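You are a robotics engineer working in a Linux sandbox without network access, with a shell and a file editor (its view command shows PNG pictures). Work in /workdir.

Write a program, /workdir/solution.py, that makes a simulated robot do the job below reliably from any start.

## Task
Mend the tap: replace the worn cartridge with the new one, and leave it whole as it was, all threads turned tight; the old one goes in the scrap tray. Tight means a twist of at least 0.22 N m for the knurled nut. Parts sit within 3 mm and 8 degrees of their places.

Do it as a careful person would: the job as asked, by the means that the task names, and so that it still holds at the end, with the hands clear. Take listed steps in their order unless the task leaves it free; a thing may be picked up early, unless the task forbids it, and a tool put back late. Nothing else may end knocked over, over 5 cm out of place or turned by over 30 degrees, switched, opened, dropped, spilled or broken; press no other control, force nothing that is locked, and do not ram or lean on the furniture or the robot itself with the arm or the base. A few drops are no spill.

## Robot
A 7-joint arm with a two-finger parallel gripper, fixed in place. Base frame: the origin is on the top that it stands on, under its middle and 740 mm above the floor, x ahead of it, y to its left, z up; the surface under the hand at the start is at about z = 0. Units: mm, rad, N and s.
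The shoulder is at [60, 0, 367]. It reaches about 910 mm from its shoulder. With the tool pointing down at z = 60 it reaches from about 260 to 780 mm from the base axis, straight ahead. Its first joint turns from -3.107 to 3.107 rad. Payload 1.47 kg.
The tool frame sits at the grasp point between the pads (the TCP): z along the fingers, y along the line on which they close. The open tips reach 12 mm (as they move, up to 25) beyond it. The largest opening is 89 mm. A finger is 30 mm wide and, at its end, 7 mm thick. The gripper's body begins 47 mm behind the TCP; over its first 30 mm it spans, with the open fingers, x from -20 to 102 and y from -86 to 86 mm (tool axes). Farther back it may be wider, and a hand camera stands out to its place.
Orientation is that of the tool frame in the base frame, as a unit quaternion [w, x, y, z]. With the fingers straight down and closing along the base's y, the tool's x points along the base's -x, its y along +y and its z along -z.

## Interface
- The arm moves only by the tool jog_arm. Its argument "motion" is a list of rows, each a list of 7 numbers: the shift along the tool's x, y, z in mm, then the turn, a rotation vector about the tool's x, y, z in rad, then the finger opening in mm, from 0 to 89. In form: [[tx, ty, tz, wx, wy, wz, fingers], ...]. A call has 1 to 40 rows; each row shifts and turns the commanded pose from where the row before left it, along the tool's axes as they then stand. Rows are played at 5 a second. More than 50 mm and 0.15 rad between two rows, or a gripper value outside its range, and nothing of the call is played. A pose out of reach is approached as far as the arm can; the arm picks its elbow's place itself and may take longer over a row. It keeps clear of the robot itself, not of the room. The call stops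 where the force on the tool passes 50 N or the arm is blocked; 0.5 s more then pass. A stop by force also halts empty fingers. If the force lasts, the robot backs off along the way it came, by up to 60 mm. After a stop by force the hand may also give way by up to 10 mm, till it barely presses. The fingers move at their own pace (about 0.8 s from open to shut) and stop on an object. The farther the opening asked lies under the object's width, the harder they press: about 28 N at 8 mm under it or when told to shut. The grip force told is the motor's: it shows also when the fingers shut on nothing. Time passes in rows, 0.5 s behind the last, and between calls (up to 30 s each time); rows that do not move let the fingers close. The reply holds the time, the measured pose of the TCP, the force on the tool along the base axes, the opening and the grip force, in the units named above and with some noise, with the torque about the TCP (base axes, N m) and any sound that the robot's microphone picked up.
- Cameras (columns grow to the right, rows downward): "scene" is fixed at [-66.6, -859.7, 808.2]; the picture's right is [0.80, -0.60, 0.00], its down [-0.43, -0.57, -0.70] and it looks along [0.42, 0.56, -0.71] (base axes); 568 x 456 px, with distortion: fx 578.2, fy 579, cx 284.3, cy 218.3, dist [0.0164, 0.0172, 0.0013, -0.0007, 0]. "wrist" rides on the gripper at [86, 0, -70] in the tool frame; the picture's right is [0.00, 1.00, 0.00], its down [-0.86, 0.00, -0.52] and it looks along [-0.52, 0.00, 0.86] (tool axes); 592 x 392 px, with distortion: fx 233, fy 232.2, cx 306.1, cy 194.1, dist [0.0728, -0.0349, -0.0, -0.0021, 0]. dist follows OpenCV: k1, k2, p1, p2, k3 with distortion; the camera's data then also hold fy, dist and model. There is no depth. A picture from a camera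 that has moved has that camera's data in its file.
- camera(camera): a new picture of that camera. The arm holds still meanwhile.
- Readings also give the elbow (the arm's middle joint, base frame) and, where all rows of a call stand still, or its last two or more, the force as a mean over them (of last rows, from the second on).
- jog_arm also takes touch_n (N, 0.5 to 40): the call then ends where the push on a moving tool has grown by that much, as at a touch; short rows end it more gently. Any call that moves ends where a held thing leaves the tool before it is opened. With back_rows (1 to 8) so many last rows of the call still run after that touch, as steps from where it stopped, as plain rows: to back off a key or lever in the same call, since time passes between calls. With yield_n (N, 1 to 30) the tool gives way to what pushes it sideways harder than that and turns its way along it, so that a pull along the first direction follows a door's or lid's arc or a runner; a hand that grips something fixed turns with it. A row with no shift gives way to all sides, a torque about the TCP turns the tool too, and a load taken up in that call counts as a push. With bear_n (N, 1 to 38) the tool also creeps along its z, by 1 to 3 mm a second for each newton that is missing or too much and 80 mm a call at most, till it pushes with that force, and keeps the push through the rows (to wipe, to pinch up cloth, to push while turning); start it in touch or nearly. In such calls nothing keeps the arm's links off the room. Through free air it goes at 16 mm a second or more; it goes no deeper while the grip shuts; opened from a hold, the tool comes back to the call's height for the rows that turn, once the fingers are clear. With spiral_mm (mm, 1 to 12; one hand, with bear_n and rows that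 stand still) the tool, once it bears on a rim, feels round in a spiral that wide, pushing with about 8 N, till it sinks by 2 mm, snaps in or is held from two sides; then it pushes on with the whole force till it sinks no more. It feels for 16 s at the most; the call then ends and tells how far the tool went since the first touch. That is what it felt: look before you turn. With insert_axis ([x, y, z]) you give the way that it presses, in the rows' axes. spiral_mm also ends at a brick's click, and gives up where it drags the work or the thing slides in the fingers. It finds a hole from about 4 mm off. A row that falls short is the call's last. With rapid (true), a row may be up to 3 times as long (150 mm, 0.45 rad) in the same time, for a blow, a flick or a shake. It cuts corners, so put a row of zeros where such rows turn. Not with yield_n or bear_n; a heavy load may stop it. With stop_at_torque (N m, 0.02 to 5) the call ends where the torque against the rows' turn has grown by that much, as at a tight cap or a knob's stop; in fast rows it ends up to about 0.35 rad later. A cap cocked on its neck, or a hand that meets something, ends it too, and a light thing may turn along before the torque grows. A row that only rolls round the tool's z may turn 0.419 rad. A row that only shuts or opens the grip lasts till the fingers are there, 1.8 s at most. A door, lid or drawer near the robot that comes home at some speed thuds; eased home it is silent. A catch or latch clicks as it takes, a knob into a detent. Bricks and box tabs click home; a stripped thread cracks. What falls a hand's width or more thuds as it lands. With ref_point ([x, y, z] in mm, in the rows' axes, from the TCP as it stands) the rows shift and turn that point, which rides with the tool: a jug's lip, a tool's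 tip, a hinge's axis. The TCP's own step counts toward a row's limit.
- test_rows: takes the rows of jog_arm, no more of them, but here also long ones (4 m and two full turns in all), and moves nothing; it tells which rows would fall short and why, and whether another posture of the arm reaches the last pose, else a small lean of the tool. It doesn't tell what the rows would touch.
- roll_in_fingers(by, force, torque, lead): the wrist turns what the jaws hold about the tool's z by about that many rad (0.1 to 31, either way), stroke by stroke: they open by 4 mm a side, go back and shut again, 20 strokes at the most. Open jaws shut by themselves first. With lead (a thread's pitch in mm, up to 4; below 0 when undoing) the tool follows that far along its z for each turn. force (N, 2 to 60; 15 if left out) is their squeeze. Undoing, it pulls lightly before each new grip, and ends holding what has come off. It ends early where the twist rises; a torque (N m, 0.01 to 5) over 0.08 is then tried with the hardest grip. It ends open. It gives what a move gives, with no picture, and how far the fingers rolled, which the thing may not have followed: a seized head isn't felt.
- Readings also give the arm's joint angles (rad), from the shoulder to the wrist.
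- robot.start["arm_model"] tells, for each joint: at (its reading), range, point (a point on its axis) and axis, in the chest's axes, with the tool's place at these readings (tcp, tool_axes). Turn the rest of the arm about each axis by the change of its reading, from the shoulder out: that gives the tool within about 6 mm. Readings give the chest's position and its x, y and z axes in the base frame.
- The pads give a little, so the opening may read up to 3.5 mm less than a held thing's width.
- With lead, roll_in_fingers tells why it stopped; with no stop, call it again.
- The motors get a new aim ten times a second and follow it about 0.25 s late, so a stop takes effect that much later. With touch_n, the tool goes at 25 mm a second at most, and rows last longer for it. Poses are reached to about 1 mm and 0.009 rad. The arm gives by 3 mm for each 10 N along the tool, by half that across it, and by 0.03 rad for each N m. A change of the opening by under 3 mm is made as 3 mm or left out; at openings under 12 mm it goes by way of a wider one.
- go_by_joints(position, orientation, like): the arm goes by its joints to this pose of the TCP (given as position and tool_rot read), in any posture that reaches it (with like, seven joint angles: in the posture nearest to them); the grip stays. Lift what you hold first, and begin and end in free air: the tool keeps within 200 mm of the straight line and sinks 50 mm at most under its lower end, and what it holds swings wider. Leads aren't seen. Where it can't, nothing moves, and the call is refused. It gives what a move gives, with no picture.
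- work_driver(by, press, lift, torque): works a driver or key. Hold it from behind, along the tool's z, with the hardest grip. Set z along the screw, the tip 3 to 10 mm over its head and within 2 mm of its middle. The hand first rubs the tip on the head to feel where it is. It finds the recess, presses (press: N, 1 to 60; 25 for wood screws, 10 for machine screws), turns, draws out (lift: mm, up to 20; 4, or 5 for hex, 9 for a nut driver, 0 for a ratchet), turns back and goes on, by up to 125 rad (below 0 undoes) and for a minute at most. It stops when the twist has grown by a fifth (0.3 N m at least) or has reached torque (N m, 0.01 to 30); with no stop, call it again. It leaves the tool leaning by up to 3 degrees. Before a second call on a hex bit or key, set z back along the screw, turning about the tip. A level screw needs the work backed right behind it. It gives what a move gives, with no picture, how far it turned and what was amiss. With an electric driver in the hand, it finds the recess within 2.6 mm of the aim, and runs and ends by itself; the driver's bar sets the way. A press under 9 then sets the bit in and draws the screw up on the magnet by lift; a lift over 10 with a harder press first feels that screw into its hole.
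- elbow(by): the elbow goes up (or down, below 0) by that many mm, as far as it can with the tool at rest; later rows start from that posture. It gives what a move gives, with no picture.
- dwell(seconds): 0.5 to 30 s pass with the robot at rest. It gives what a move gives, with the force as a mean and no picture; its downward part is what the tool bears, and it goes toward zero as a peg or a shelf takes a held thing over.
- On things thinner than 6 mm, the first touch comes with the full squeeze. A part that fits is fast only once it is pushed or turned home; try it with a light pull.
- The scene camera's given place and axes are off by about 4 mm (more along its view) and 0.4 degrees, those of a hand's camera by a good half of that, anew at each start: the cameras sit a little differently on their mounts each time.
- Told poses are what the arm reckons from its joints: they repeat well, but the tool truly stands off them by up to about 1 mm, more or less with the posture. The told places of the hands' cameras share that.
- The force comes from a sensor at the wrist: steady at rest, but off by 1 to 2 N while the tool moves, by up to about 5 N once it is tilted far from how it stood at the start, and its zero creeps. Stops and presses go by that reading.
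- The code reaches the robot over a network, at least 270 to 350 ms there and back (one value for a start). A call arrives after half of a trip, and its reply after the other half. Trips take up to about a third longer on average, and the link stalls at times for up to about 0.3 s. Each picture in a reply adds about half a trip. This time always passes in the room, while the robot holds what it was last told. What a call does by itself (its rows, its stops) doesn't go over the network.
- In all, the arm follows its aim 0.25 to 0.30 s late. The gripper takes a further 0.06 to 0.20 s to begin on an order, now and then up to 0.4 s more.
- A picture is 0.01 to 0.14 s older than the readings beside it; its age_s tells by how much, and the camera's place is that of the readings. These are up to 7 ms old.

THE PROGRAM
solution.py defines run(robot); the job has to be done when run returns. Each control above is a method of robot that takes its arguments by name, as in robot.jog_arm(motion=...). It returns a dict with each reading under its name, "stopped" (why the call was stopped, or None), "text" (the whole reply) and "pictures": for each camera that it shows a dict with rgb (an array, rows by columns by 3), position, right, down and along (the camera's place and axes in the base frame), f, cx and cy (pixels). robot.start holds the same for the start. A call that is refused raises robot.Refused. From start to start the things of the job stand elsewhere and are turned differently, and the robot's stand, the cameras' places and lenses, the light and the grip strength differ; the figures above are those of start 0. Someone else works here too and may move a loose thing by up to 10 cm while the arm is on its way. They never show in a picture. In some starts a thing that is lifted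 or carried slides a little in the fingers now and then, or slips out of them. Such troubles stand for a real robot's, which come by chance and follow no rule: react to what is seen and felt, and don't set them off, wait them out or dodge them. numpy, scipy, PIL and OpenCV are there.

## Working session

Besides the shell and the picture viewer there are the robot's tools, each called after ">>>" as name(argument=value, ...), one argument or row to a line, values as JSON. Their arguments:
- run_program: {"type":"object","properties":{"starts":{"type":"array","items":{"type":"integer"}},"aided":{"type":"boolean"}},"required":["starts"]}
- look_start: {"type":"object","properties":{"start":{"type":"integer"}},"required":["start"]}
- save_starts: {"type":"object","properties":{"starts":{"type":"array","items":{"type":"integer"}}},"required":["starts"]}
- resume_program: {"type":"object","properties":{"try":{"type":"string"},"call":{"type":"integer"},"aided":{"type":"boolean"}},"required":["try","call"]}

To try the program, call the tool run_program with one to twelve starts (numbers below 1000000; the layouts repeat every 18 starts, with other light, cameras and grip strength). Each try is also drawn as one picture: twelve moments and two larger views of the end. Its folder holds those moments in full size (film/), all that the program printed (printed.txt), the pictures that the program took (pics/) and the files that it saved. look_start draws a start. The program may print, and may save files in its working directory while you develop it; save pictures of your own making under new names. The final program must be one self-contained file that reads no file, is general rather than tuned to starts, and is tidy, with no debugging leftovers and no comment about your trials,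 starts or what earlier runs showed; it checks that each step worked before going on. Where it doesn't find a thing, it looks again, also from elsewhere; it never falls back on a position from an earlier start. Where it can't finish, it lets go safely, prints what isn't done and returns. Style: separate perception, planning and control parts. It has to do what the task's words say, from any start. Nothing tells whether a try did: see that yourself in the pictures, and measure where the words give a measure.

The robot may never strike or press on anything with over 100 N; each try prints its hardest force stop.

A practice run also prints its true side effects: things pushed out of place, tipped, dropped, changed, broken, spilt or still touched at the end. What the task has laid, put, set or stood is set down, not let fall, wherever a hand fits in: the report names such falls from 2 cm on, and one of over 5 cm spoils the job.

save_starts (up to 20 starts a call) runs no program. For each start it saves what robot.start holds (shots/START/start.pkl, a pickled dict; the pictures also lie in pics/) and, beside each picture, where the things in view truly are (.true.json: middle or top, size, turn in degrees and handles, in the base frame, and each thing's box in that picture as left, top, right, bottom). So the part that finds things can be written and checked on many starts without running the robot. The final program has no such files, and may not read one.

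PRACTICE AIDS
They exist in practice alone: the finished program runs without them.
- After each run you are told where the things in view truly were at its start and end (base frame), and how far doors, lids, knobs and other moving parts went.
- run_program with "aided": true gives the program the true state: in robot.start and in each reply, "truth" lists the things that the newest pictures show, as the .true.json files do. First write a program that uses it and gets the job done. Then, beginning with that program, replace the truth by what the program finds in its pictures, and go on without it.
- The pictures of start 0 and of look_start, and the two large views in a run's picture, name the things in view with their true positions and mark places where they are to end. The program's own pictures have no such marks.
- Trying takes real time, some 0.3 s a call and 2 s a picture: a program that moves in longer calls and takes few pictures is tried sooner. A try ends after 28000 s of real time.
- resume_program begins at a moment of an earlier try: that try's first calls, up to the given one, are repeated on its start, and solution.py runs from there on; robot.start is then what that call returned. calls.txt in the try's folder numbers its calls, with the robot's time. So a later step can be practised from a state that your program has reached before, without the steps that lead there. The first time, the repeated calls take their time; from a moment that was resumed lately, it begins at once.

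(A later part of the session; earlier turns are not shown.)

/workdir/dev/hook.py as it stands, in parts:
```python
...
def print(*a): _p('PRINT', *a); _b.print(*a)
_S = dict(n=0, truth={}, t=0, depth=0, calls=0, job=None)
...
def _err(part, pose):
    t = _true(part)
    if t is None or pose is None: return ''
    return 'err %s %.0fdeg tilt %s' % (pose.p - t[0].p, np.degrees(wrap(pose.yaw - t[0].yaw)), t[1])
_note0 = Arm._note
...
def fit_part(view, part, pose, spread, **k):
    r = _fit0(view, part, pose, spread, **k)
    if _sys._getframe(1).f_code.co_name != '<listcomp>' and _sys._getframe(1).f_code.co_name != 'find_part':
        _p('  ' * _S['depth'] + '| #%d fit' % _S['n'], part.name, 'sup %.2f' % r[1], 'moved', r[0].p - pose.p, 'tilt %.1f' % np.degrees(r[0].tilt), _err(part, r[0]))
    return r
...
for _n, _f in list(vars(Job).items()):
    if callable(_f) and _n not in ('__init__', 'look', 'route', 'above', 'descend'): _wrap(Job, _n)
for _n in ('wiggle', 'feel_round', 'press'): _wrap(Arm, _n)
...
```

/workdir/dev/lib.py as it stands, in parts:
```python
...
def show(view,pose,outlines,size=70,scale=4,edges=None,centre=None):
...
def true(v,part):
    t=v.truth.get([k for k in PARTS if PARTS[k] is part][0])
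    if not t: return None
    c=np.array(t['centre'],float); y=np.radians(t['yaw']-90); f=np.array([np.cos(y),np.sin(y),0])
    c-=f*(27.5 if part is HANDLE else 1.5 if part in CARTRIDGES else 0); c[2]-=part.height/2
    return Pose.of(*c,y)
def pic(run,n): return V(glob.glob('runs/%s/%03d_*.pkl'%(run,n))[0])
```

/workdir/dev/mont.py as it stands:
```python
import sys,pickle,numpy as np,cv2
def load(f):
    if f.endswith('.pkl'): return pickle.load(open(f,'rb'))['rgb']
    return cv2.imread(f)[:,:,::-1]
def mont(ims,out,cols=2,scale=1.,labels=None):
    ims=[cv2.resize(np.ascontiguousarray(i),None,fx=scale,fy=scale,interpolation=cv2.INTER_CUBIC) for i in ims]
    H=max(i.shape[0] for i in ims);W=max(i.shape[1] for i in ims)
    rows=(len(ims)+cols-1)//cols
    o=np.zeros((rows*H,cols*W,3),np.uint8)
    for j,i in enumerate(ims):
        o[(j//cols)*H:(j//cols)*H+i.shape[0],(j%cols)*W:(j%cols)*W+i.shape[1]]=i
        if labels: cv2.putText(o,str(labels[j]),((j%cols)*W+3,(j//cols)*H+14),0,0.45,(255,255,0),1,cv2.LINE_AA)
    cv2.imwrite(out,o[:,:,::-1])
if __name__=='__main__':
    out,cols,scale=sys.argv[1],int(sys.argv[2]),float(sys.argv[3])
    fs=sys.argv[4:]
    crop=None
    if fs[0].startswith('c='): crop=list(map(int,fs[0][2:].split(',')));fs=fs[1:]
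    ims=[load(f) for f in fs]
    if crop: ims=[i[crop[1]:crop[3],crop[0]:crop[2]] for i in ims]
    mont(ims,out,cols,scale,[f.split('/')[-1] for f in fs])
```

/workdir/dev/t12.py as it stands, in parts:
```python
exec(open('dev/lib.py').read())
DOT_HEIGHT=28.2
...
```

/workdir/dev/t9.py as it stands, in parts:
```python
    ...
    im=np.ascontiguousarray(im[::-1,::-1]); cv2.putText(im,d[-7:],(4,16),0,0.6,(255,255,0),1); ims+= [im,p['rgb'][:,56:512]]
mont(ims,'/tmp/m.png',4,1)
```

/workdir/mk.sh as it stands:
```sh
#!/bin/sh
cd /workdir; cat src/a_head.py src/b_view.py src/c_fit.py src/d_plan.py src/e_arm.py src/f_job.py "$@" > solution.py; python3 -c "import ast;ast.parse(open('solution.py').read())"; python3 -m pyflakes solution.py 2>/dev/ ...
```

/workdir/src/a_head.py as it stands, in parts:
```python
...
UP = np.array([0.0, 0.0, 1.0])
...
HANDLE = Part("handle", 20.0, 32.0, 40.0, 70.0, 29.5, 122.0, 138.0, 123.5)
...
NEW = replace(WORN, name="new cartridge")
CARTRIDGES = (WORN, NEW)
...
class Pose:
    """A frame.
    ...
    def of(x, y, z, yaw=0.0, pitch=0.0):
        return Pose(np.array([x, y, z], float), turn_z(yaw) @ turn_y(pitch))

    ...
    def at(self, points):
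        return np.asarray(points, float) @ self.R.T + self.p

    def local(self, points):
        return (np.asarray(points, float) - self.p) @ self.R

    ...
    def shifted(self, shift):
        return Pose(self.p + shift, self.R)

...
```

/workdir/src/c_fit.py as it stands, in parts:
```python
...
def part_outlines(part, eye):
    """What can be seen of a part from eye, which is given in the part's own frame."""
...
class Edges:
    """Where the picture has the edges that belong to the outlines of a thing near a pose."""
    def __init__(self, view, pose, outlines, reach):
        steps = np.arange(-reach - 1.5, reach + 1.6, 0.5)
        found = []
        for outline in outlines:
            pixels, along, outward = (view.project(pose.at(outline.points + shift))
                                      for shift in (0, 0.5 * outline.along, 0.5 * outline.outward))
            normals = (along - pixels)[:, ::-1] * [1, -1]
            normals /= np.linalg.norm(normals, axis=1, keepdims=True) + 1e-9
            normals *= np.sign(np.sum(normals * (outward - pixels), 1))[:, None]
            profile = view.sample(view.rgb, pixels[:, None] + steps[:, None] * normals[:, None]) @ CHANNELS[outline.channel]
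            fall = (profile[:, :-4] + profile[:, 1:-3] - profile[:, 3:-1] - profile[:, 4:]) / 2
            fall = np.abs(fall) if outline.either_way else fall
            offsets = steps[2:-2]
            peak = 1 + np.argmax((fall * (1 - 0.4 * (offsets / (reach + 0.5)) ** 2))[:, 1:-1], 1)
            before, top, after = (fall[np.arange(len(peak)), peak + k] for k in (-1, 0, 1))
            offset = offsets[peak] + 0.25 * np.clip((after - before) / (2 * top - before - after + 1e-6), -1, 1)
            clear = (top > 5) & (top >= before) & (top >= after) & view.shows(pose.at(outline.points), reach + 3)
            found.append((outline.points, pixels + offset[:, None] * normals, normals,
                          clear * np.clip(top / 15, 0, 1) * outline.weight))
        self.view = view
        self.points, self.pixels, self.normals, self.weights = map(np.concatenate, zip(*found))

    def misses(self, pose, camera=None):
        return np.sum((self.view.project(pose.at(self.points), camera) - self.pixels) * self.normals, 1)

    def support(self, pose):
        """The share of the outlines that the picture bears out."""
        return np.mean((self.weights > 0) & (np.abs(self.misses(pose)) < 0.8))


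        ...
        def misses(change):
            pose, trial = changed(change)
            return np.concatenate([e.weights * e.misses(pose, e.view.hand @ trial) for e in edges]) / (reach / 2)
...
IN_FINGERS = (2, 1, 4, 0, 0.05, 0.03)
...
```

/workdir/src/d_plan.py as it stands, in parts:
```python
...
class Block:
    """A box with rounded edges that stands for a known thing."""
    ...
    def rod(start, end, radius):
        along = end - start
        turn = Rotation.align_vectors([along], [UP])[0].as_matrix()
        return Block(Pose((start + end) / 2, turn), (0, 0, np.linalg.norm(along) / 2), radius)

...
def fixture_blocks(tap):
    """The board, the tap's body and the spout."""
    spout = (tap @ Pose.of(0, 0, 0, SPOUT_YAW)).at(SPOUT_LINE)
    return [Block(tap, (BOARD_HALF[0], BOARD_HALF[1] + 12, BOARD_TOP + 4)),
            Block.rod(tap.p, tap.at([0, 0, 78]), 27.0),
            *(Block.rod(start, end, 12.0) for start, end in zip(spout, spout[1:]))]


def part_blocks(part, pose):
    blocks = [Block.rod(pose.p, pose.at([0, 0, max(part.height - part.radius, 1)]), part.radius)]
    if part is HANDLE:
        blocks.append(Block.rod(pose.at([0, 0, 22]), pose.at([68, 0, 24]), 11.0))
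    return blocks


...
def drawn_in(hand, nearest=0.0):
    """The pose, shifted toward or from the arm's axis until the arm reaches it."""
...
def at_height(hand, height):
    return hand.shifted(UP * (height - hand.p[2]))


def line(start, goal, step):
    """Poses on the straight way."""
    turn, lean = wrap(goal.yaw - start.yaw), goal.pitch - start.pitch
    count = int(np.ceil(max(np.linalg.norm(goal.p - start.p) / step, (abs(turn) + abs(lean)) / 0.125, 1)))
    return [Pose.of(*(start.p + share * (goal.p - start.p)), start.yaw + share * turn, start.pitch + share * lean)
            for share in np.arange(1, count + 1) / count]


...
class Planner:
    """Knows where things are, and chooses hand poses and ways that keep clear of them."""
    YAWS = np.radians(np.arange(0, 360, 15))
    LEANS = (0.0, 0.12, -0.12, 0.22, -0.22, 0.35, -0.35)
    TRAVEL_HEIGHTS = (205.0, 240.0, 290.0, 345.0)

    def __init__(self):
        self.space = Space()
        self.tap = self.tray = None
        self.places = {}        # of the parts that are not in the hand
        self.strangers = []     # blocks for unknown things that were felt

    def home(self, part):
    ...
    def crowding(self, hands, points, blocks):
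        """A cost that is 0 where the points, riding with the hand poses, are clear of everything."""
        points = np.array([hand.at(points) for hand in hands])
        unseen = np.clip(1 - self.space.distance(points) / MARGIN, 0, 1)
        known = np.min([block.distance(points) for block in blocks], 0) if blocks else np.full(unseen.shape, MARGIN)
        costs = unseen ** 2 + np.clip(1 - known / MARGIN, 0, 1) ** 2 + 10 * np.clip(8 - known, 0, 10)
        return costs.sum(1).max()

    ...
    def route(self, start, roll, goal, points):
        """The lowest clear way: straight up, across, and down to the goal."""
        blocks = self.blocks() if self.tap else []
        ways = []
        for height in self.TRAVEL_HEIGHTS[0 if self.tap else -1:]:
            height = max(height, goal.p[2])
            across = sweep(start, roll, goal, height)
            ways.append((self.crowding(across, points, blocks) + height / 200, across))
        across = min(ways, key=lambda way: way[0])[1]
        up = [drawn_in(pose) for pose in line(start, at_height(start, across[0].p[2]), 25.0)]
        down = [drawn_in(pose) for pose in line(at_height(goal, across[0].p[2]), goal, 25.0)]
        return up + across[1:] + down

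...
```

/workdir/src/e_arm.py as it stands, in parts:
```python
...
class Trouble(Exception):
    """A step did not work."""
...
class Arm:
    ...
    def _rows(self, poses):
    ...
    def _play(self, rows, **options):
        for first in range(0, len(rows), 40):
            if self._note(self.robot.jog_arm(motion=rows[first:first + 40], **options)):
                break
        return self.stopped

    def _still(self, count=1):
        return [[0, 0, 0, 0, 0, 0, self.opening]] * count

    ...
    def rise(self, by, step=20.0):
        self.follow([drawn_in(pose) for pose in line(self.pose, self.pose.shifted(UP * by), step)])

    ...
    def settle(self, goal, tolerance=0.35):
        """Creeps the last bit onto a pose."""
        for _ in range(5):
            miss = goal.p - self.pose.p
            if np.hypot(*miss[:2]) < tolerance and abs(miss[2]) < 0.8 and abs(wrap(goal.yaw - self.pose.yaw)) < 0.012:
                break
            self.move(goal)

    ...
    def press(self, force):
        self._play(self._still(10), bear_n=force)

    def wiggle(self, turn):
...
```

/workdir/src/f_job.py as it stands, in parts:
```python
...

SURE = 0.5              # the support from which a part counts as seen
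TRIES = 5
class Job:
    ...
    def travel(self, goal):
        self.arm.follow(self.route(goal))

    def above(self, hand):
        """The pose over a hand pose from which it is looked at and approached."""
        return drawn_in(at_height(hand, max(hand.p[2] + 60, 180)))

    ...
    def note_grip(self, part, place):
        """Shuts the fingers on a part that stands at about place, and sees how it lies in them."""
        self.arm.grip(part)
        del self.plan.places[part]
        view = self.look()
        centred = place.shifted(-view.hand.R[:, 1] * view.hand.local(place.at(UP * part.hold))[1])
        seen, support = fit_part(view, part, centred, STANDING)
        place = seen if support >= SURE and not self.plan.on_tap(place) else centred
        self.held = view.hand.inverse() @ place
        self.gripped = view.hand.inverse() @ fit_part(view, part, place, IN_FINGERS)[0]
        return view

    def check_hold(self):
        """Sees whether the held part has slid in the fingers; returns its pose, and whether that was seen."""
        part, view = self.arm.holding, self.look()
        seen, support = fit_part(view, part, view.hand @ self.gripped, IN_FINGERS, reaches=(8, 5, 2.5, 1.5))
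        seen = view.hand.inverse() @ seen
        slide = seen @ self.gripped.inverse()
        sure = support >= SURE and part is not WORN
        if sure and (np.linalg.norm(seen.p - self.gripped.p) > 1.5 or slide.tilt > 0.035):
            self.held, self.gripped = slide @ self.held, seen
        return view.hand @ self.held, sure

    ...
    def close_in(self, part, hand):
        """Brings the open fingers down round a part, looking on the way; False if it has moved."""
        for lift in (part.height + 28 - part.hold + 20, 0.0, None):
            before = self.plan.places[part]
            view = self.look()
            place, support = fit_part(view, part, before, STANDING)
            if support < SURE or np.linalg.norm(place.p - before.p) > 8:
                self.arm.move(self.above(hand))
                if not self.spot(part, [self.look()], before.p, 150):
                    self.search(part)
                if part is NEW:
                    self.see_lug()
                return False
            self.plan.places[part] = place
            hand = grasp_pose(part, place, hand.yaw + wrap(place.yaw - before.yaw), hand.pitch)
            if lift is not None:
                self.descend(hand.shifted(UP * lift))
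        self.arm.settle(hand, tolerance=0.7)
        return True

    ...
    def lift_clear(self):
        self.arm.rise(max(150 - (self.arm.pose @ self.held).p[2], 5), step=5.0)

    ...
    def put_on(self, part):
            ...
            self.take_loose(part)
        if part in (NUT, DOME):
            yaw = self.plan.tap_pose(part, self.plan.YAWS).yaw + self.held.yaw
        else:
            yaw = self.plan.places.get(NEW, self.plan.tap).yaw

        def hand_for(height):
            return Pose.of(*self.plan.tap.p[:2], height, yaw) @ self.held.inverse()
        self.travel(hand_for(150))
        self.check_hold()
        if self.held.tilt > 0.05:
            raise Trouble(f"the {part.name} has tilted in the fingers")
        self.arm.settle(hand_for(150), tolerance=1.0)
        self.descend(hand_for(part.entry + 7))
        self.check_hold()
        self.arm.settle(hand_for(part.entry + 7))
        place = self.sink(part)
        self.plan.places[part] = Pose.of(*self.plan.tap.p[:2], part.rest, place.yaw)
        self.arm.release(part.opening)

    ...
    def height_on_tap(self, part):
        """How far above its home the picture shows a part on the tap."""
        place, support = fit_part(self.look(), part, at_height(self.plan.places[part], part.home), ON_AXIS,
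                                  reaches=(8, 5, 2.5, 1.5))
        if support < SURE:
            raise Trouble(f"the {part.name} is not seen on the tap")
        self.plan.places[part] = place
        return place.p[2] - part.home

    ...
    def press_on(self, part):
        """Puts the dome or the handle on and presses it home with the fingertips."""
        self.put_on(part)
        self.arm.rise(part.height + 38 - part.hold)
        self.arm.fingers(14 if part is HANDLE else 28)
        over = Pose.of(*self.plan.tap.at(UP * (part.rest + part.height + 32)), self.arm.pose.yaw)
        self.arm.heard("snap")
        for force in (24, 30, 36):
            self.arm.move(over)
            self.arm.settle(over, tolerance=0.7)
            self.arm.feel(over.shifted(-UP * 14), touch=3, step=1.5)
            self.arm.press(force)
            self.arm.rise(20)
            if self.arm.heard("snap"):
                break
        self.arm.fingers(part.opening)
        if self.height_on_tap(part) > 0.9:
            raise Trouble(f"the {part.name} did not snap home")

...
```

>>> run_program(
  starts=[14,4,2,5,8,10],
  aided=true,
)

```text
start 14: the program ran to its end; ended at 661 s after 190 calls; force stops 0; side effects: none; picture: runs/024_start14/film.png
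truly, at the start (base frame, mm): new cartridge middle [278.0, -158.0, 33.0], turned 60.0 degrees; dome cover middle [442.0, -18.0, 104.0], turned -135.0 degrees; tap handle middle [423.0, 2.0, 138.0], turned -135.0 degrees; scrap top [680.0, 165.0, 4.0], turned -119.0 degrees
truly, at the end (base frame, mm): new cartridge middle [441.0, -17.0, 105.0], turned -134.0 degrees; knurled nut middle [442.0, -18.0, 100.0], turned -155.0 degrees; dome cover middle [423.0, 157.0, 14.0], turned 120.0 degrees; tap handle middle [320.0, 69.0, 16.0], turned -60.0 degrees; worn cartridge middle [647.0, 156.0, 37.0], turned 15.0 degrees; scrap top [680.0, 165.0, 4.0], turned -119.0 degrees; scrap tray middle [680.0, 165.0, 13.0], turned -119.0 degrees; tap leaflet middle [794.0, -3.0, 133.0], turned -131.0 degrees
truly, parts that move: tool box lid turns from 0 (shut) to 105 (open) degrees: -0 at the start, -0 to -0 on the way, -0 at the end
Mishap: the knurled nut is not seen on the tap.
Mishap: the knurled nut is not seen on the tap.
Mishap: the knurled nut is not seen on the tap.
Mishap: the knurled nut is not seen on the tap.
Mishap: the knurled nut is not seen on the tap.
EXC ~~~~~~~~~^^^^^
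  File "solution.py", line 1437, in _w
    r = fn(self, *a, **k)
  File "solution.py", line 1323, in height_on_tap
    raise Trouble(f"the {part.name} is not seen on the tap")
<run_path>.Trouble: the knurled nut is not seen on the tap

t 660.2 looks 39 cpu 13

start 4: the program ran to its end; ended at 747 s after 262 calls; force stops 0; side effects: none; picture: runs/024_start4/film.png
truly, at the start (base frame, mm): new cartridge middle [272.0, 160.0, 33.0], turned -128.0 degrees; dome cover middle [407.0, 18.0, 104.0], turned -135.0 degrees; tap handle middle [387.0, 37.0, 138.0], turned -135.0 degrees; scrap top [496.0, 285.0, 4.0], turned -172.0 degrees; tool box lid middle [282.0, -494.0, 167.0], turned to -0.0 degrees (shut 0.0, open 105.0)
truly, at the end (base frame, mm): new cartridge middle [405.0, 19.0, 105.0], turned -134.0 degrees; knurled nut middle [407.0, 18.0, 100.0], turned -131.0 degrees; dome cover middle [407.0, 18.0, 104.0], turned 164.0 degrees; tap handle middle [439.0, -122.0, 16.0], turned -90.0 degrees; worn cartridge middle [493.0, 281.0, 37.0], turned -105.0 degrees; scrap top [496.0, 285.0, 4.0], turned -172.0 degrees; scrap tray middle [496.0, 285.0, 13.0], turned -172.0 degrees; tap leaflet middle [736.0, 105.0, 133.0], turned -123.0 degrees
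truly, parts that move: tool box lid turns from 0 (shut) to 105 (open) degrees: -0 at the start, -0 to -0 on the way, -0 at the end
Mishap: the knurled nut is not seen on the tap.
Mishap: the knurled nut is not seen on the tap.
Mishap: the arm was stopped in row 2: the held thing left the tool; the commanded pose is now the measured one.
Mishap: the arm was stopped in row 2: the held thing left the tool; the commanded pose is now the measured one.
Mishap: the arm was stopped in row 2: the held thing left the tool; the commanded pose is now the measured one.
Mishap: the arm was stopped in row 2: the held thing left the tool; the commanded pose is now the measured one.
Mishap: the arm was stopped in row 2: the held thing left the tool; the commanded pose is now the measured one.
EXC ^^^^^^^^^^^^^^^^^^^^^^^^^^^^^^^^^^^
  File "solution.py", line 868, in follow
    raise Trouble(f"the arm was {self.stopped}")
<run_path>.Trouble: the arm was stopped in row 2: the held thing left the tool; the commanded pose is now the measured one

t 747.0 looks 44 cpu 15

start 2: the program ran to its end; ended at 661 s after 212 calls; force stops 0; side effects: none; picture: runs/024_start2/film.png
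truly, at the start (base frame, mm): new cartridge middle [366.0, 421.0, 33.0], turned -74.0 degrees; dome cover middle [442.0, 265.0, 104.0], turned -135.0 degrees; tap handle middle [423.0, 285.0, 138.0], turned -135.0 degrees; scrap top [560.0, 487.0, 4.0], turned -163.0 degrees; tap leaflet middle [649.0, 236.0, 133.0], turned -131.0 degrees; tool box lid middle [318.0, -247.0, 167.0], turned to -0.0 degrees (shut 0.0, open 105.0)
truly, at the end (base frame, mm): new cartridge middle [441.0, 267.0, 105.0], turned -135.0 degrees; knurled nut middle [442.0, 265.0, 100.0], turned 17.0 degrees; dome cover middle [183.0, 304.0, 14.0], turned -120.0 degrees; tap handle middle [316.0, 349.0, 16.0], turned 150.0 degrees; worn cartridge middle [563.0, 496.0, 37.0], turned 105.0 degrees; scrap top [560.0, 487.0, 4.0], turned -163.0 degrees; tap leaflet middle [649.0, 236.0, 133.0], turned -131.0 degrees; scrap tray middle [560.0, 487.0, 13.0], turned -163.0 degrees
truly, parts that move: tool box lid turns from 0 (shut) to 105 (open) degrees: -0 at the start, -0 to -0 on the way, -0 at the end
Mishap: the knurled nut is not seen on the tap.
Mishap: the knurled nut is not seen on the tap.
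Mishap: the knurled nut is not seen on the tap.
Mishap: the knurled nut is not seen on the tap.
Mishap: the knurled nut is not seen on the tap.
EXC ~~~~~~~~~^^^^^
  File "solution.py", line 1437, in _w
    r = fn(self, *a, **k)
  File "solution.py", line 1323, in height_on_tap
    raise Trouble(f"the {part.name} is not seen on the tap")
<run_path>.Trouble: the knurled nut is not seen on the tap

t 660.5 looks 39 cpu 14

start 5: the program ran to its end; ended at 647 s after 207 calls; force stops 0; side effects: none; picture: runs/024_start5/film.png
truly, at the start (base frame, mm): new cartridge middle [117.0, -524.0, 33.0], turned 123.0 degrees; dome cover middle [325.0, -500.0, 104.0], turned -90.0 degrees; tap handle middle [298.0, -500.0, 138.0], turned -90.0 degrees; scrap top [286.0, -171.0, 4.0], turned -87.0 degrees
truly, at the end (base frame, mm): new cartridge middle [324.0, -500.0, 105.0], turned -88.0 degrees; knurled nut middle [325.0, -500.0, 100.0], turned -126.0 degrees; dome cover middle [185.0, -620.0, 14.0], turned -90.0 degrees; tap handle middle [185.0, -392.0, 16.0], turned -180.0 degrees; worn cartridge middle [289.0, -186.0, 37.0], turned -60.0 degrees; scrap top [286.0, -171.0, 4.0], turned -87.0 degrees; tap leaflet middle [550.0, -388.0, 133.0], turned -74.0 degrees; scrap tray middle [286.0, -171.0, 13.0], turned -87.0 degrees
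Mishap: the knurled nut is not seen on the tap.
Mishap: the knurled nut is not seen on the tap.
Mishap: the knurled nut is not seen on the tap.
Mishap: the knurled nut is not seen on the tap.
Mishap: the knurled nut is not seen on the tap.
EXC ~~~~~~~~~^^^^^
  File "solution.py", line 1437, in _w
    r = fn(self, *a, **k)
  File "solution.py", line 1323, in height_on_tap
    raise Trouble(f"the {part.name} is not seen on the tap")
<run_path>.Trouble: the knurled nut is not seen on the tap

t 646.2 looks 39 cpu 14

start 8: the program ran to its end; ended at 661 s after 209 calls; force stops 0; side effects: none; picture: runs/024_start8/film.png
truly, at the start (base frame, mm): new cartridge middle [706.0, 92.0, 33.0], turned -73.0 degrees; dome cover middle [550.0, 275.0, 104.0], turned 0.0 degrees; tap handle middle [550.0, 248.0, 138.0], turned 0.0 degrees; scrap top [297.0, 328.0, 4.0], turned 9.0 degrees; scrap tray middle [297.0, 328.0, 13.0], turned 9.0 degrees
truly, at the end (base frame, mm): new cartridge middle [550.0, 274.0, 105.0], turned -1.0 degrees; knurled nut middle [550.0, 275.0, 100.0], turned -13.0 degrees; dome cover middle [371.0, 135.0, 14.0], turned 30.0 degrees; tap handle middle [506.0, 121.0, 16.0], turned -60.0 degrees; worn cartridge middle [298.0, 307.0, 37.0], turned -131.0 degrees; scrap top [297.0, 328.0, 4.0], turned 9.0 degrees; scrap tray middle [297.0, 328.0, 13.0], turned 9.0 degrees; tap leaflet middle [404.0, 532.0, 133.0], turned 2.0 degrees
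Mishap: the worn cartridge slipped out of the fingers.
Mishap: the knurled nut is not seen on the tap.
Mishap: the knurled nut is not seen on the tap.
Mishap: the knurled nut is not seen on the tap.
Mishap: the knurled nut is not seen on the tap.
Mishap: the knurled nut is not seen on the tap.
EXC ~~~~~~~~~^^^^^
  File "solution.py", line 1437, in _w
    r = fn(self, *a, **k)
  File "solution.py", line 1323, in height_on_tap
    raise Trouble(f"the {part.name} is not seen on the tap")
<run_path>.Trouble: the knurled nut is not seen on the tap

t 660.5 looks 45 cpu 16

start 10: the program ran to its end; ended at 830 s after 345 calls; force stops 0; side effects: none; picture: runs/024_start10/film.png
truly, at the start (base frame, mm): new cartridge middle [433.0, 123.0, 33.0], turned 1.0 degrees; dome cover middle [442.0, -18.0, 104.0], turned -135.0 degrees; tap handle middle [423.0, 2.0, 138.0], turned -135.0 degrees; scrap top [618.0, 232.0, 4.0], turned -154.0 degrees; scrap tray middle [618.0, 232.0, 13.0], turned -154.0 degrees
truly, at the end (base frame, mm): new cartridge middle [441.0, -17.0, 105.0], turned -136.0 degrees; knurled nut middle [422.0, 77.0, 8.0], turned -42.0 degrees; dome cover middle [502.0, -157.0, 14.0], turned 150.0 degrees; tap handle middle [350.0, 144.0, 16.0], turned -77.0 degrees; worn cartridge middle [614.0, 238.0, 37.0], turned -52.0 degrees; scrap top [618.0, 232.0, 4.0], turned -154.0 degrees
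truly, parts that move: tool box lid turns from 0 (shut) to 105 (open) degrees: -0 at the start, -0 to -0 on the way, -0 at the end
Mishap: the handle slipped out of the fingers.
Mishap: the knurled nut slipped out of the fingers.
Mishap: the knurled nut does not stay in its place.
Mishap: the knurled nut does not stay in its place.
Mishap: the knurled nut does not stay in its place.
Mishap: the knurled nut does not stay in its place.
Mishap: the knurled nut was not found.
EXC self.search(part)
    ~~~~~~~~~~~^^^^^^
  File "solution.py", line 1437, in _w
    r = fn(self, *a, **k)
  File "solution.py", line 1035, in search
    raise Trouble(f"the {part.name} was not found")
<run_path>.Trouble: the knurled nut was not found

t 829.5 looks 114 cpu 48
```

```bash
cd /workdir; grep -h "fit knurled\|find knurled" runs/024_start14/log.txt | cut -c1-130 | sed 's/^ *//' | head -14; grep -h "fit knurled\|find knurled" runs/024_start10/log.txt | cut -c1-130 | sed 's/^ *//' | head -12; cat > dev/t10.py <<'E'
exec(open('dev/lib.py').read())
ims=[]
for a in sys.argv[1:]:
    run,n,part=a.split(':'); part=globals()[part]
    v=pic(run,int(n)); p=true(v,part)
    if p is None: print(a,'no truth'); continue
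    q,s=fit_part(v,part,p,IN_FINGERS); ol=part_outlines(part,q.local(v.camera.p)); e=Edges(v,q,ol,1.5)
    im=show(v,q,ol,55,4,e); cv2.putText(im,'%s %.2f'%(a,s),(4,16),0,0.6,(255,255,0),1); ims.append(im)
mont(ims,'/tmp/m.png',4,1)
E
ls runs/024_start14/*height* runs/024_start10/*retrieve* runs/024_start10/*close_in* | head -20
```

```text
| #13 fit knurled nut sup 0.44 moved [0.  0.  0.5] tilt 0.0 err [ 0.4 -0.5 -0.2] -160deg tilt 2
| #14 fit knurled nut sup 0.47 moved [-0.4  0.2 -0. ] tilt 0.0 err [ 0.1  0.  -0.2] -160deg tilt 2
| #14 fit knurled nut sup 0.49 moved [ 0.5 -0.  -0.7] tilt 0.9 err [ 1.  -0.3 -0.9] -160deg tilt 2
| #16 fit knurled nut sup 0.77 moved [-0.2  0.2  0.5] tilt 1.3 err [ 1.3 -0.4 -0.1] -161deg tilt 0
| #28 fit knurled nut sup 0.74 moved [-0.4  0.   0. ] tilt 0.0 err [-0.  -0.1  0. ] -161deg tilt 0
| #29 fit knurled nut sup 0.86 moved [ 0.4 -0.1  0. ] tilt 0.0 err [ 0.4 -0.2  0. ] -161deg tilt 0
| #30 fit knurled nut sup 0.85 moved [0.1 0.  0. ] tilt 0.0 err [ 0.5 -0.2  0. ] -161deg tilt 0
| #31 fit knurled nut sup 0.71 moved [ 0.1 -0.4  0. ] tilt 0.0 err [ 0.5 -0.6  0. ] -161deg tilt 0
| #31 fit knurled nut sup 0.69 moved [ 0.  -0.5 -0.4] tilt 0.7 err [ 0.5 -1.1 -0.4] -161deg tilt 0
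| #32 fit knurled nut sup 0.67 moved [ 0.5 -0.1 -2.5] tilt 0.6 err [ 0.2 -0.5 -1. ] -165deg tilt 1
| #33 fit knurled nut sup 0.67 moved [-0.   0.   0.1] tilt 0.4 err [ 0.4  0.2 -0.9] -164deg tilt 0
| #34 fit knurled nut sup 0.48 moved [-0.2 -0.  -0.1] tilt 1.0 err [-0.5  0.2 -0. ] -164deg tilt 0
| #35 fit knurled nut sup 0.41 moved [0.  0.  0.2] tilt 0.0 err [0.4 0.5 0.2] -146deg tilt 0
| #36 fit knurled nut sup 0.44 moved [-0.  -0.  -0.2] tilt 0.0 err [ 0.4  0.5 -0.2] -146deg tilt 0
| #14 fit knurled nut sup 0.40 moved [ 0. -0.  1.] tilt 0.0 err [-1.4  0.8  1.4] -160deg tilt 2
| #15 fit knurled nut sup 0.36 moved [ 0.1  0.  -0. ] tilt 0.0 err [-0.2  1.1  1.4] -160deg tilt 2
| #15 fit knurled nut sup 0.54 moved [ 0.9 -0.1 -1. ] tilt 1.1 err [0.7 0.9 0.4] -160deg tilt 2
| #16 find knurled nut (200, 0.0) sup 0.11 [427.8 -16.   -0. ] err [  5.8 -93.   -0. ] 132deg tilt 180
| #16 find knurled nut (200, 4.0) sup 0.11 [427.8 -15.3   4. ] err [  5.8 -92.3   4. ] 132deg tilt 180
| #16 find knurled nut (200, 21.4) sup 0.03 [435.2 -15.7  21.4] err [ 13.2 -92.7  21.4] 132deg tilt 180
| #17 find knurled nut (200, 0.0) sup 0.29 [420.3  77.7  -0. ] err [-1.7  0.7 -0. ] 132deg tilt 180
| #17 find knurled nut (200, 4.0) sup 0.28 [421.1  74.    4. ] err [-0.9 -3.   4. ] 132deg tilt 180
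| #17 find knurled nut (200, 21.4) sup 0.22 [423.9  58.2  21.4] err [  1.9 -18.8  21.4] 132deg tilt 180
| #18 find knurled nut (200, 0.0) sup 0.20 [413.7  65.7   0. ] err [ -8.3 -11.3   0. ] 132deg tilt 180
| #18 find knurled nut (200, 4.0) sup 0.18 [414.5  67.5   4. ] err [-7.5 -9.5  4. ] 132deg tilt 180
| #18 find knurled nut (200, 21.4) sup 0.19 [475.8  24.7  21.4] err [ 53.8 -52.3  21.4] 132deg tilt 180
runs/024_start10/009_retrieve.pkl
runs/024_start10/016_retrieve.pkl
runs/024_start10/026_close_in.pkl
runs/024_start10/027_close_in.pkl
runs/024_start10/028_close_in.pkl
runs/024_start10/034_close_in.pkl
runs/024_start10/035_close_in.pkl
runs/024_start10/037_close_in.pkl
runs/024_start10/038_close_in.pkl
runs/024_start10/040_close_in.pkl
runs/024_start10/041_close_in.pkl
runs/024_start10/043_close_in.pkl
runs/024_start10/044_close_in.pkl
runs/024_start10/046_close_in.pkl
runs/024_start10/047_close_in.pkl
runs/024_start10/048_close_in.pkl
runs/024_start10/049_close_in.pkl
runs/024_start10/051_close_in.pkl
runs/024_start10/052_close_in.pkl
runs/024_start10/053_close_in.pkl
```

```bash
cd /workdir; python3 dev/t10.py 024_start14:13:NUT 024_start14:35:NUT 024_start14:30:NUT 024_start14:33:NUT 024_start10:17:NUT 024_start10:26:NUT 024_start10:27:NUT 024_start10:35:NUT; grep -A30 "press_on" runs/024_start4/log.txt | tail -32 | head -3 >/dev/null; awk '/press_on/{f=1} f' runs/024_start4/log.txt | grep -n "" | sed -n '20,48p' | cut -c1-150; grep -B4 -A12 "RAISED Dropped" runs/024_start10/log.txt | grep "stop\|find\|retrieve" | cut -c1-160
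```

```text
20:        check_hold t=621
21:          | #43 fit dome cover sup 0.88 moved [-0.2 -0.   0. ] tilt 0.5 err [ 1.5  0.  -0.4] 1deg tilt 0
22:        sink t=621 dome cover
23:          | stop: stopped in row 31: TOUCH [408.4  18.3 118.7] [-0.4  0.2  0.6] 53.3
24:          check_hold t=629
25:            | #44 fit dome cover sup 0.69 moved [-0.2  0.  -0. ] tilt 0.5 err [0.9 0.5 0.2] 1deg tilt 0
26:          -> [408.2  18.4  91.5] y75 p-0 r-1.3
27:      | stop: stopped in row 7: TOUCH [408.2  18.1 145. ] [ 0.   0.1 -0.2] 27.9
28:      press t=638 24
29:        | heard: snap
30:      | stop: stopped in row 2: the held thing left the tool [407.6  18.4 152.7] [ 0.   0.2 -1. ] 28.5
31:      RAISED Trouble the arm was stopped in row 2: the held thing left the tool; the commanded pose is now the measured one
32:PRINT Mishap: the arm was stopped in row 2: the held thing left the tool; the commanded pose is now the measured one.
33:    recover t=642 
34:    press_on t=645 dome cover
35:      put_on t=645 dome cover
36:        is_on_tap t=645 dome cover
37:        reach_round t=645 dome cover 
38:          travel t=647 [407.4  17.9 180. ] y-45 p-0 r0.8
39:      | stop: stopped in row 8: TOUCH [408.2  17.9 143.8] [ 0.2  0.2 -0.2] 27.9
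40:      press t=666 24
41:      | stop: stopped in row 2: the held thing left the tool [407.7  17.9 152.9] [ 0.2  0.4 -1.1] 28.5
42:      RAISED Trouble the arm was stopped in row 2: the held thing left the tool; the commanded pose is now the measured one
43:PRINT Mishap: the arm was stopped in row 2: the held thing left the tool; the commanded pose is now the measured one.
44:    recover t=671 
45:    press_on t=674 dome cover
46:      put_on t=674 dome cover
47:        is_on_tap t=674 dome cover
48:        reach_round t=674 dome cover 
          | #8 find new cartridge (120, 0.0) sup 0.63 [433.1 125.4  -0. ] err [ 0.1  0.9 -0. ] 89deg tilt 0
          | stop: stopped in row 19: the held thing left the tool [322.2 122.4  90.1] [ 0.1 -0.3 -0.3] 0.0
      retrieve t=62 handle
          | #9 find handle (200, 0.0) sup 0.46 [377.1 150.9  -0. ] err [ 0.4  0.7 -0. ] -11deg tilt 0
          | #9 find handle (200, 4.0) sup 0.75 [376.5 151.    4. ] err [-0.3  0.8  4. ] 0deg tilt 0
          | #9 find handle (200, 21.4) sup 0.38 [379.1 152.9  21.4] err [ 2.3  2.7 21.4] -12deg tilt 0
            | #10 find handle (200, 0.0) sup 0.88 [376.4 150.4   0. ] err [-0.4  0.2  0. ] 0deg tilt 0
          | stop: stopped in row 17: the held thing left the tool [ 401.1 -106.6  205.9] [ 0.2 -0.4 -0.4] 20.4
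      retrieve t=264 knurled nut
          | #16 find knurled nut (200, 0.0) sup 0.11 [427.8 -16.   -0. ] err [  5.8 -93.   -0. ] 132deg tilt 180
          | #16 find knurled nut (200, 4.0) sup 0.11 [427.8 -15.3   4. ] err [  5.8 -92.3   4. ] 132deg tilt 180
          | #16 find knurled nut (200, 21.4) sup 0.03 [435.2 -15.7  21.4] err [ 13.2 -92.7  21.4] 132deg tilt 180
            | #17 find knurled nut (200, 0.0) sup 0.29 [420.3  77.7  -0. ] err [-1.7  0.7 -0. ] 132deg tilt 180
```

View /tmp/m.png

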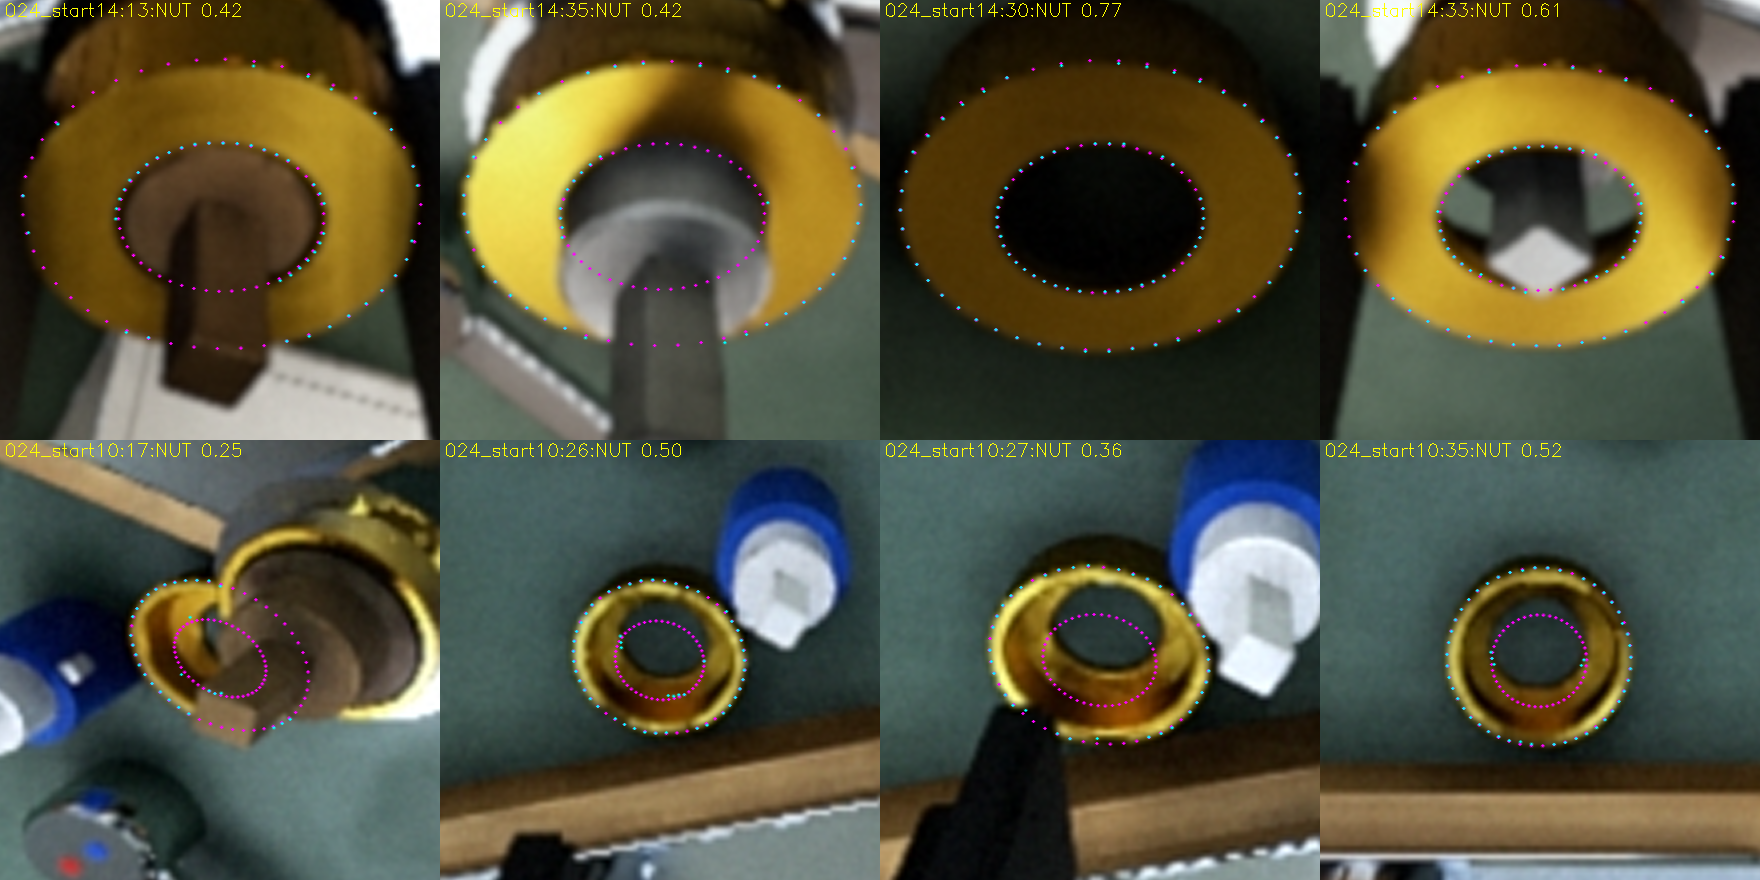

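```bash
cd /workdir; python3 - <<'E'
s=open('src/c_fit.py').read()
s=s.replace("clear = (top > 5) &","clear = (top > 3.5) &").replace("np.abs(self.misses(pose)) < 0.8","np.abs(self.misses(pose)) < 1.0")
open('src/c_fit.py','w').write(s)
s=open('src/e_arm.py').read()
s=s.replace('''        self._play(self._still(10), bear_n=force)
''','''        """Pushes down with the fingertips, and lifts them off again."""
        self._play(self._still(10), bear_n=force)
        self._play(self._rows(line(self.pose, self.pose.shifted(UP * 10), 5.0)) + self._still())
''')
open('src/e_arm.py','w').write(s)
s=open('src/f_job.py').read()
s=s.replace("SURE = 0.5              # the support from which a part counts as seen","SURE, FAINT = 0.55, 0.35    # support from which a part counts as seen: anywhere, and where it is expected")
s=s.replace("place = seen if support >= SURE and not","place = seen if support >= FAINT and not").replace("sure = support >= SURE and part","sure = support >= FAINT and part")
s=s.replace("if support < SURE or np.linalg.norm(place.p - before.p) > 8","if support < FAINT or np.linalg.norm(place.p - before.p) > 8").replace('''        if support < SURE:
            raise Trouble(f"the {part.name} is not seen on the tap")''','''        if support < FAINT:
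            raise Trouble(f"the {part.name} is not seen on the tap")''')
s=s.replace("drawn_in(at_height(hand, max(hand.p[2] + 60, 180)))","drawn_in(at_height(hand, max(hand.p[2] + 55, 150)))")
s=s.replace("            self.arm.rise(20)\n","            self.arm.rise(12)\n")
s=s.replace("self.travel(hand_for(150))","self.travel(hand_for(max(part.entry + 15, 147 * (part is not NEW))))").replace("        self.arm.settle(hand_for(150), tolerance=1.0)\n","        self.arm.settle(at_height(hand_for(0), self.arm.pose.p[2]), tolerance=1.0)\n")
s=s.replace("max(150 - (self","max(147 - (self")
open('src/f_job.py','w').write(s)
s=open('src/d_plan.py').read()
s=s.replace("TRAVEL_HEIGHTS = (205.0, 240.0, 290.0, 345.0)","TRAVEL_HEIGHTS = (150.0, 175.0, 200.0, 240.0, 290.0, 345.0)")
s=s.replace("height = max(height, goal.p[2])\n","height = max(height, goal.p[2], min(start.p[2], 180))\n")
s=s.replace("ways.append((self.crowding(across, points, blocks) + height / 200, across))","ways.append((self.crowding(across[2:-2] or across, points, blocks) + height / 25, across))")
s=s.replace('''    blocks = [Block.rod(pose.p, pose.at([0, 0, max(part.height - part.radius, 1)]), part.radius)]
    if part is HANDLE:
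        blocks.append(Block.rod(pose.at([0, 0, 22]), pose.at([68, 0, 24]), 11.0))
    return blocks''','''    if part in CARTRIDGES:
        return [Block.rod(pose.at([0, 0, 12]), pose.at([0, 0, 30]), 17.0), Block.rod(pose.p, pose.at([0, 0, 60]), 7.0)]
    rounding = part.height / 2
    blocks = [Block(pose @ Pose.of(0, 0, rounding), (part.radius - rounding,) * 2 + (0,), rounding)]
    if part is HANDLE:
        blocks.append(Block.rod(pose.at([0, 0, 20]), pose.at([68, 0, 23]), 10.0))
    return blocks''')
s=s.replace("Block.rod(tap.p, tap.at([0, 0, 78]), 27.0)","Block.rod(tap.p, tap.at([0, 0, 75]), 27.0)")
open('src/d_plan.py','w').write(s)
s=open('dev/hook.py').read()
s=s.replace("return 'err %s %.0fdeg tilt %s' % (pose.p - t[0].p,","return 'err %s %.0fdeg tilt %s' % (_S['job'].arm.pose.R.T @ (pose.p - t[0].p),")
s=s.replace("'route', 'above', 'descend')","'route', 'above', 'descend', 'is_on_tap', 'attempt')")
open('dev/hook.py','w').write(s)
E
./mk.sh dev/hook.py
```

```text
(no output)
```

>>> run_program(
  starts=[0,1,3,12,15,16],
  aided=true,
)

```text
start 0: the program ran to its end; ended at 820 s after 305 calls; force stops 0; side effects: none; picture: runs/025_start0/film.png
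truly, at the start (base frame, mm): new cartridge middle [476.0, -621.0, 33.0], turned 119.0 degrees; dome cover middle [325.0, -500.0, 104.0], turned -90.0 degrees; tap handle middle [298.0, -500.0, 138.0], turned -90.0 degrees; scrap top [282.0, -183.0, 4.0], turned -122.0 degrees; scrap tray middle [282.0, -183.0, 13.0], turned -122.0 degrees; tap leaflet middle [532.0, -188.0, 133.0], turned -88.0 degrees
truly, at the end (base frame, mm): dome cover middle [325.0, -500.0, 104.0], turned -46.0 degrees; tap handle middle [298.0, -500.0, 138.0], turned -90.0 degrees; worn cartridge middle [273.0, -202.0, 37.0], turned -90.0 degrees; scrap top [282.0, -183.0, 4.0], turned -122.0 degrees; scrap tray middle [282.0, -183.0, 13.0], turned -122.0 degrees; tap leaflet middle [532.0, -188.0, 133.0], turned -88.0 degrees
truly, parts that move: tool box lid turns from 0 (shut) to 105 (open) degrees: -0 at the start, -0 to -0 on the way, -0 at the end
Mishap: the knurled nut is not seen on the tap.
Mishap: the arm was stopped in row 2: the held thing left the tool; the commanded pose is now the measured one.
Mishap: the arm was stopped in row 2: the held thing left the tool; the commanded pose is now the measured one.
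t 819.4 looks 62 cpu 20

start 1: the program ran to its end; ended at 767 s after 252 calls; force stops 0; side effects: fx worn was dropped, not set down; picture: runs/025_start1/film.png
truly, at the start (base frame, mm): new cartridge middle [47.0, -221.0, 33.0], turned -10.0 degrees; dome cover middle [200.0, -325.0, 104.0], turned 180.0 degrees; tap handle middle [200.0, -298.0, 138.0], turned 180.0 degrees; scrap top [375.0, -216.0, 4.0], turned 146.0 degrees; scrap tray middle [375.0, -216.0, 13.0], turned 146.0 degrees; tap leaflet middle [293.0, -514.0, 133.0], turned -177.0 degrees
truly, at the end (base frame, mm): new cartridge middle [47.0, -221.0, 33.0], turned -10.0 degrees; knurled nut middle [380.0, -47.0, 8.0], turned -75.0 degrees; dome cover middle [200.0, -186.0, 14.0], turned 150.0 degrees; tap handle middle [-73.0, -330.0, 16.0], turned -30.0 degrees; worn cartridge middle [223.0, -244.0, 16.0], turned -169.0 degrees; scrap top [377.0, -213.0, 4.0], turned 144.0 degrees; scrap tray middle [377.0, -213.0, 13.0], turned 144.0 degrees
truly, parts that move: tool box lid turns from 0 (shut) to 105 (open) degrees: -0 at the start, -0 to -0 on the way, -0 at the end
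Mishap: the worn cartridge slipped out of the fingers.
Mishap: the worn cartridge was not found.
Mishap: the worn cartridge was not found.
Mishap: the worn cartridge was not found.
Mishap: the worn cartridge was not found.
EXC f.search(part)
    ~~~~~~~~~~~^^^^^^
  File "solution.py", line 1442, in _w
    r = fn(self, *a, **k)
  File "solution.py", line 1040, in search
    raise Trouble(f"the {part.name} was not found")
<run_path>.Trouble: the worn cartridge was not found

t 766.5 looks 94 cpu 66

start 3: the program ran to its end; ended at 635 s after 238 calls; force stops 0; side effects: none; picture: runs/025_start3/film.png
truly, at the start (base frame, mm): new cartridge middle [480.0, -446.0, 33.0], turned -35.0 degrees; dome cover middle [400.0, -325.0, 104.0], turned 180.0 degrees; tap handle middle [400.0, -298.0, 138.0], turned 180.0 degrees; scrap top [640.0, -244.0, 4.0], turned -151.0 degrees
truly, at the end (base frame, mm): new cartridge middle [245.0, -323.0, 27.0], turned 86.0 degrees; knurled nut middle [340.0, -467.0, 8.0], turned 135.0 degrees; dome cover middle [500.0, -125.0, 14.0], turned 150.0 degrees; tap handle middle [375.0, -172.0, 16.0], turned -120.0 degrees; worn cartridge middle [633.0, -234.0, 37.0], turned -165.0 degrees; scrap top [640.0, -244.0, 4.0], turned -151.0 degrees; scrap tray middle [640.0, -244.0, 13.0], turned -151.0 degrees
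truly, parts that move: tool box lid turns from 0 (shut) to 105 (open) degrees: -0 at the start, -0 to -0 on the way, -0 at the end
Mishap: the new cartridge slipped out of the fingers.
Mishap: the new cartridge was not found.
Mishap: the new cartridge was not found.
Mishap: the new cartridge was not found.
Mishap: the new cartridge was not found.
EXC lf.search(part)
    ~~~~~~~~~~~^^^^^^
  File "solution.py", line 1442, in _w
    r = fn(self, *a, **k)
  File "solution.py", line 1040, in search
    raise Trouble(f"the {part.name} was not found")
<run_path>.Trouble: the new cartridge was not found

t 634.7 looks 83 cpu 33

start 12: the program ran to its end; ended at 708 s after 246 calls; force stops 0; side effects: none; picture: runs/025_start12/film.png
truly, at the start (base frame, mm): new cartridge middle [153.0, -348.0, 33.0], turned 54.0 degrees; dome cover middle [200.0, -225.0, 104.0], turned 180.0 degrees; tap handle middle [200.0, -198.0, 138.0], turned 180.0 degrees; scrap top [511.0, -171.0, 4.0], turned 147.0 degrees; tap leaflet middle [437.0, -421.0, 133.0], turned -169.0 degrees; scrap tray middle [511.0, -171.0, 13.0], turned 147.0 degrees
truly, at the end (base frame, mm): dome cover middle [200.0, -225.0, 104.0], turned 99.0 degrees; tap handle middle [200.0, -198.0, 138.0], turned -180.0 degrees; worn cartridge middle [520.0, -176.0, 37.0], turned -31.0 degrees; scrap top [511.0, -171.0, 4.0], turned 147.0 degrees; tap leaflet middle [437.0, -421.0, 133.0], turned -169.0 degrees; scrap tray middle [511.0, -171.0, 13.0], turned 147.0 degrees
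truly, parts that move: tool box lid turns from 0 (shut) to 105 (open) degrees: -0 at the start, -0 to -0 on the way, -0 at the end
Mishap: the handle has tilted in the fingers.
t 708.2 looks 59 cpu 18

start 15: the program ran to its end; ended at 862 s after 336 calls; force stops 0; side effects: none; picture: runs/025_start15/film.png
truly, at the start (base frame, mm): new cartridge middle [177.0, 298.0, 33.0], turned 72.0 degrees; dome cover middle [325.0, 500.0, 104.0], turned -90.0 degrees; tap handle middle [298.0, 500.0, 138.0], turned -90.0 degrees; scrap top [219.0, 761.0, 4.0], turned -90.0 degrees
truly, at the end (base frame, mm): dome cover middle [325.0, 500.0, 104.0], turned 170.0 degrees; tap handle middle [298.0, 502.0, 138.0], turned -93.0 degrees; worn cartridge middle [223.0, 731.0, 37.0], turned -58.0 degrees; scrap top [219.0, 761.0, 4.0], turned -90.0 degrees; scrap tray middle [219.0, 761.0, 13.0], turned -90.0 degrees; tap leaflet middle [528.0, 814.0, 133.0], turned -74.0 degrees
truly, parts that move: tool box lid turns from 0 (shut) to 105 (open) degrees: -0 at the start, -0 to -0 on the way, -0 at the end
Mishap: the handle slipped out of the fingers.
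Mishap: the handle was not found.
Mishap: the dome cover slipped out of the fingers.
Mishap: the worn cartridge slipped out of the fingers.
Mishap: the arm was stopped in row 2: the held thing left the tool; the commanded pose is now the measured one.
Mishap: the arm was stopped in row 1: the held thing left the tool; the commanded pose is now the measured one.
t 861.7 looks 82 cpu 36

start 16: the program ran to its end; ended at 707 s after 255 calls; force stops 0; side effects: none; picture: runs/025_start16/film.png
truly, at the start (base frame, mm): new cartridge middle [210.0, -112.0, 33.0], turned -170.0 degrees; dome cover middle [442.0, -18.0, 104.0], turned -135.0 degrees; tap handle middle [423.0, 2.0, 138.0], turned -135.0 degrees; scrap top [657.0, 234.0, 4.0], turned -133.0 degrees
truly, at the end (base frame, mm): dome cover middle [442.0, -18.0, 104.0], turned 165.0 degrees; tap handle middle [423.0, 2.0, 138.0], turned -135.0 degrees; worn cartridge middle [656.0, 236.0, 37.0], turned -31.0 degrees; scrap top [657.0, 234.0, 4.0], turned -133.0 degrees; tap leaflet middle [728.0, -12.0, 133.0], turned -124.0 degrees; scrap tray middle [657.0, 234.0, 13.0], turned -133.0 degrees
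truly, parts that move: tool box lid turns from 0 (shut) to 105 (open) degrees: -0 at the start, -0 to -0 on the way, -0 at the end
t 707.3 looks 61 cpu 21
```

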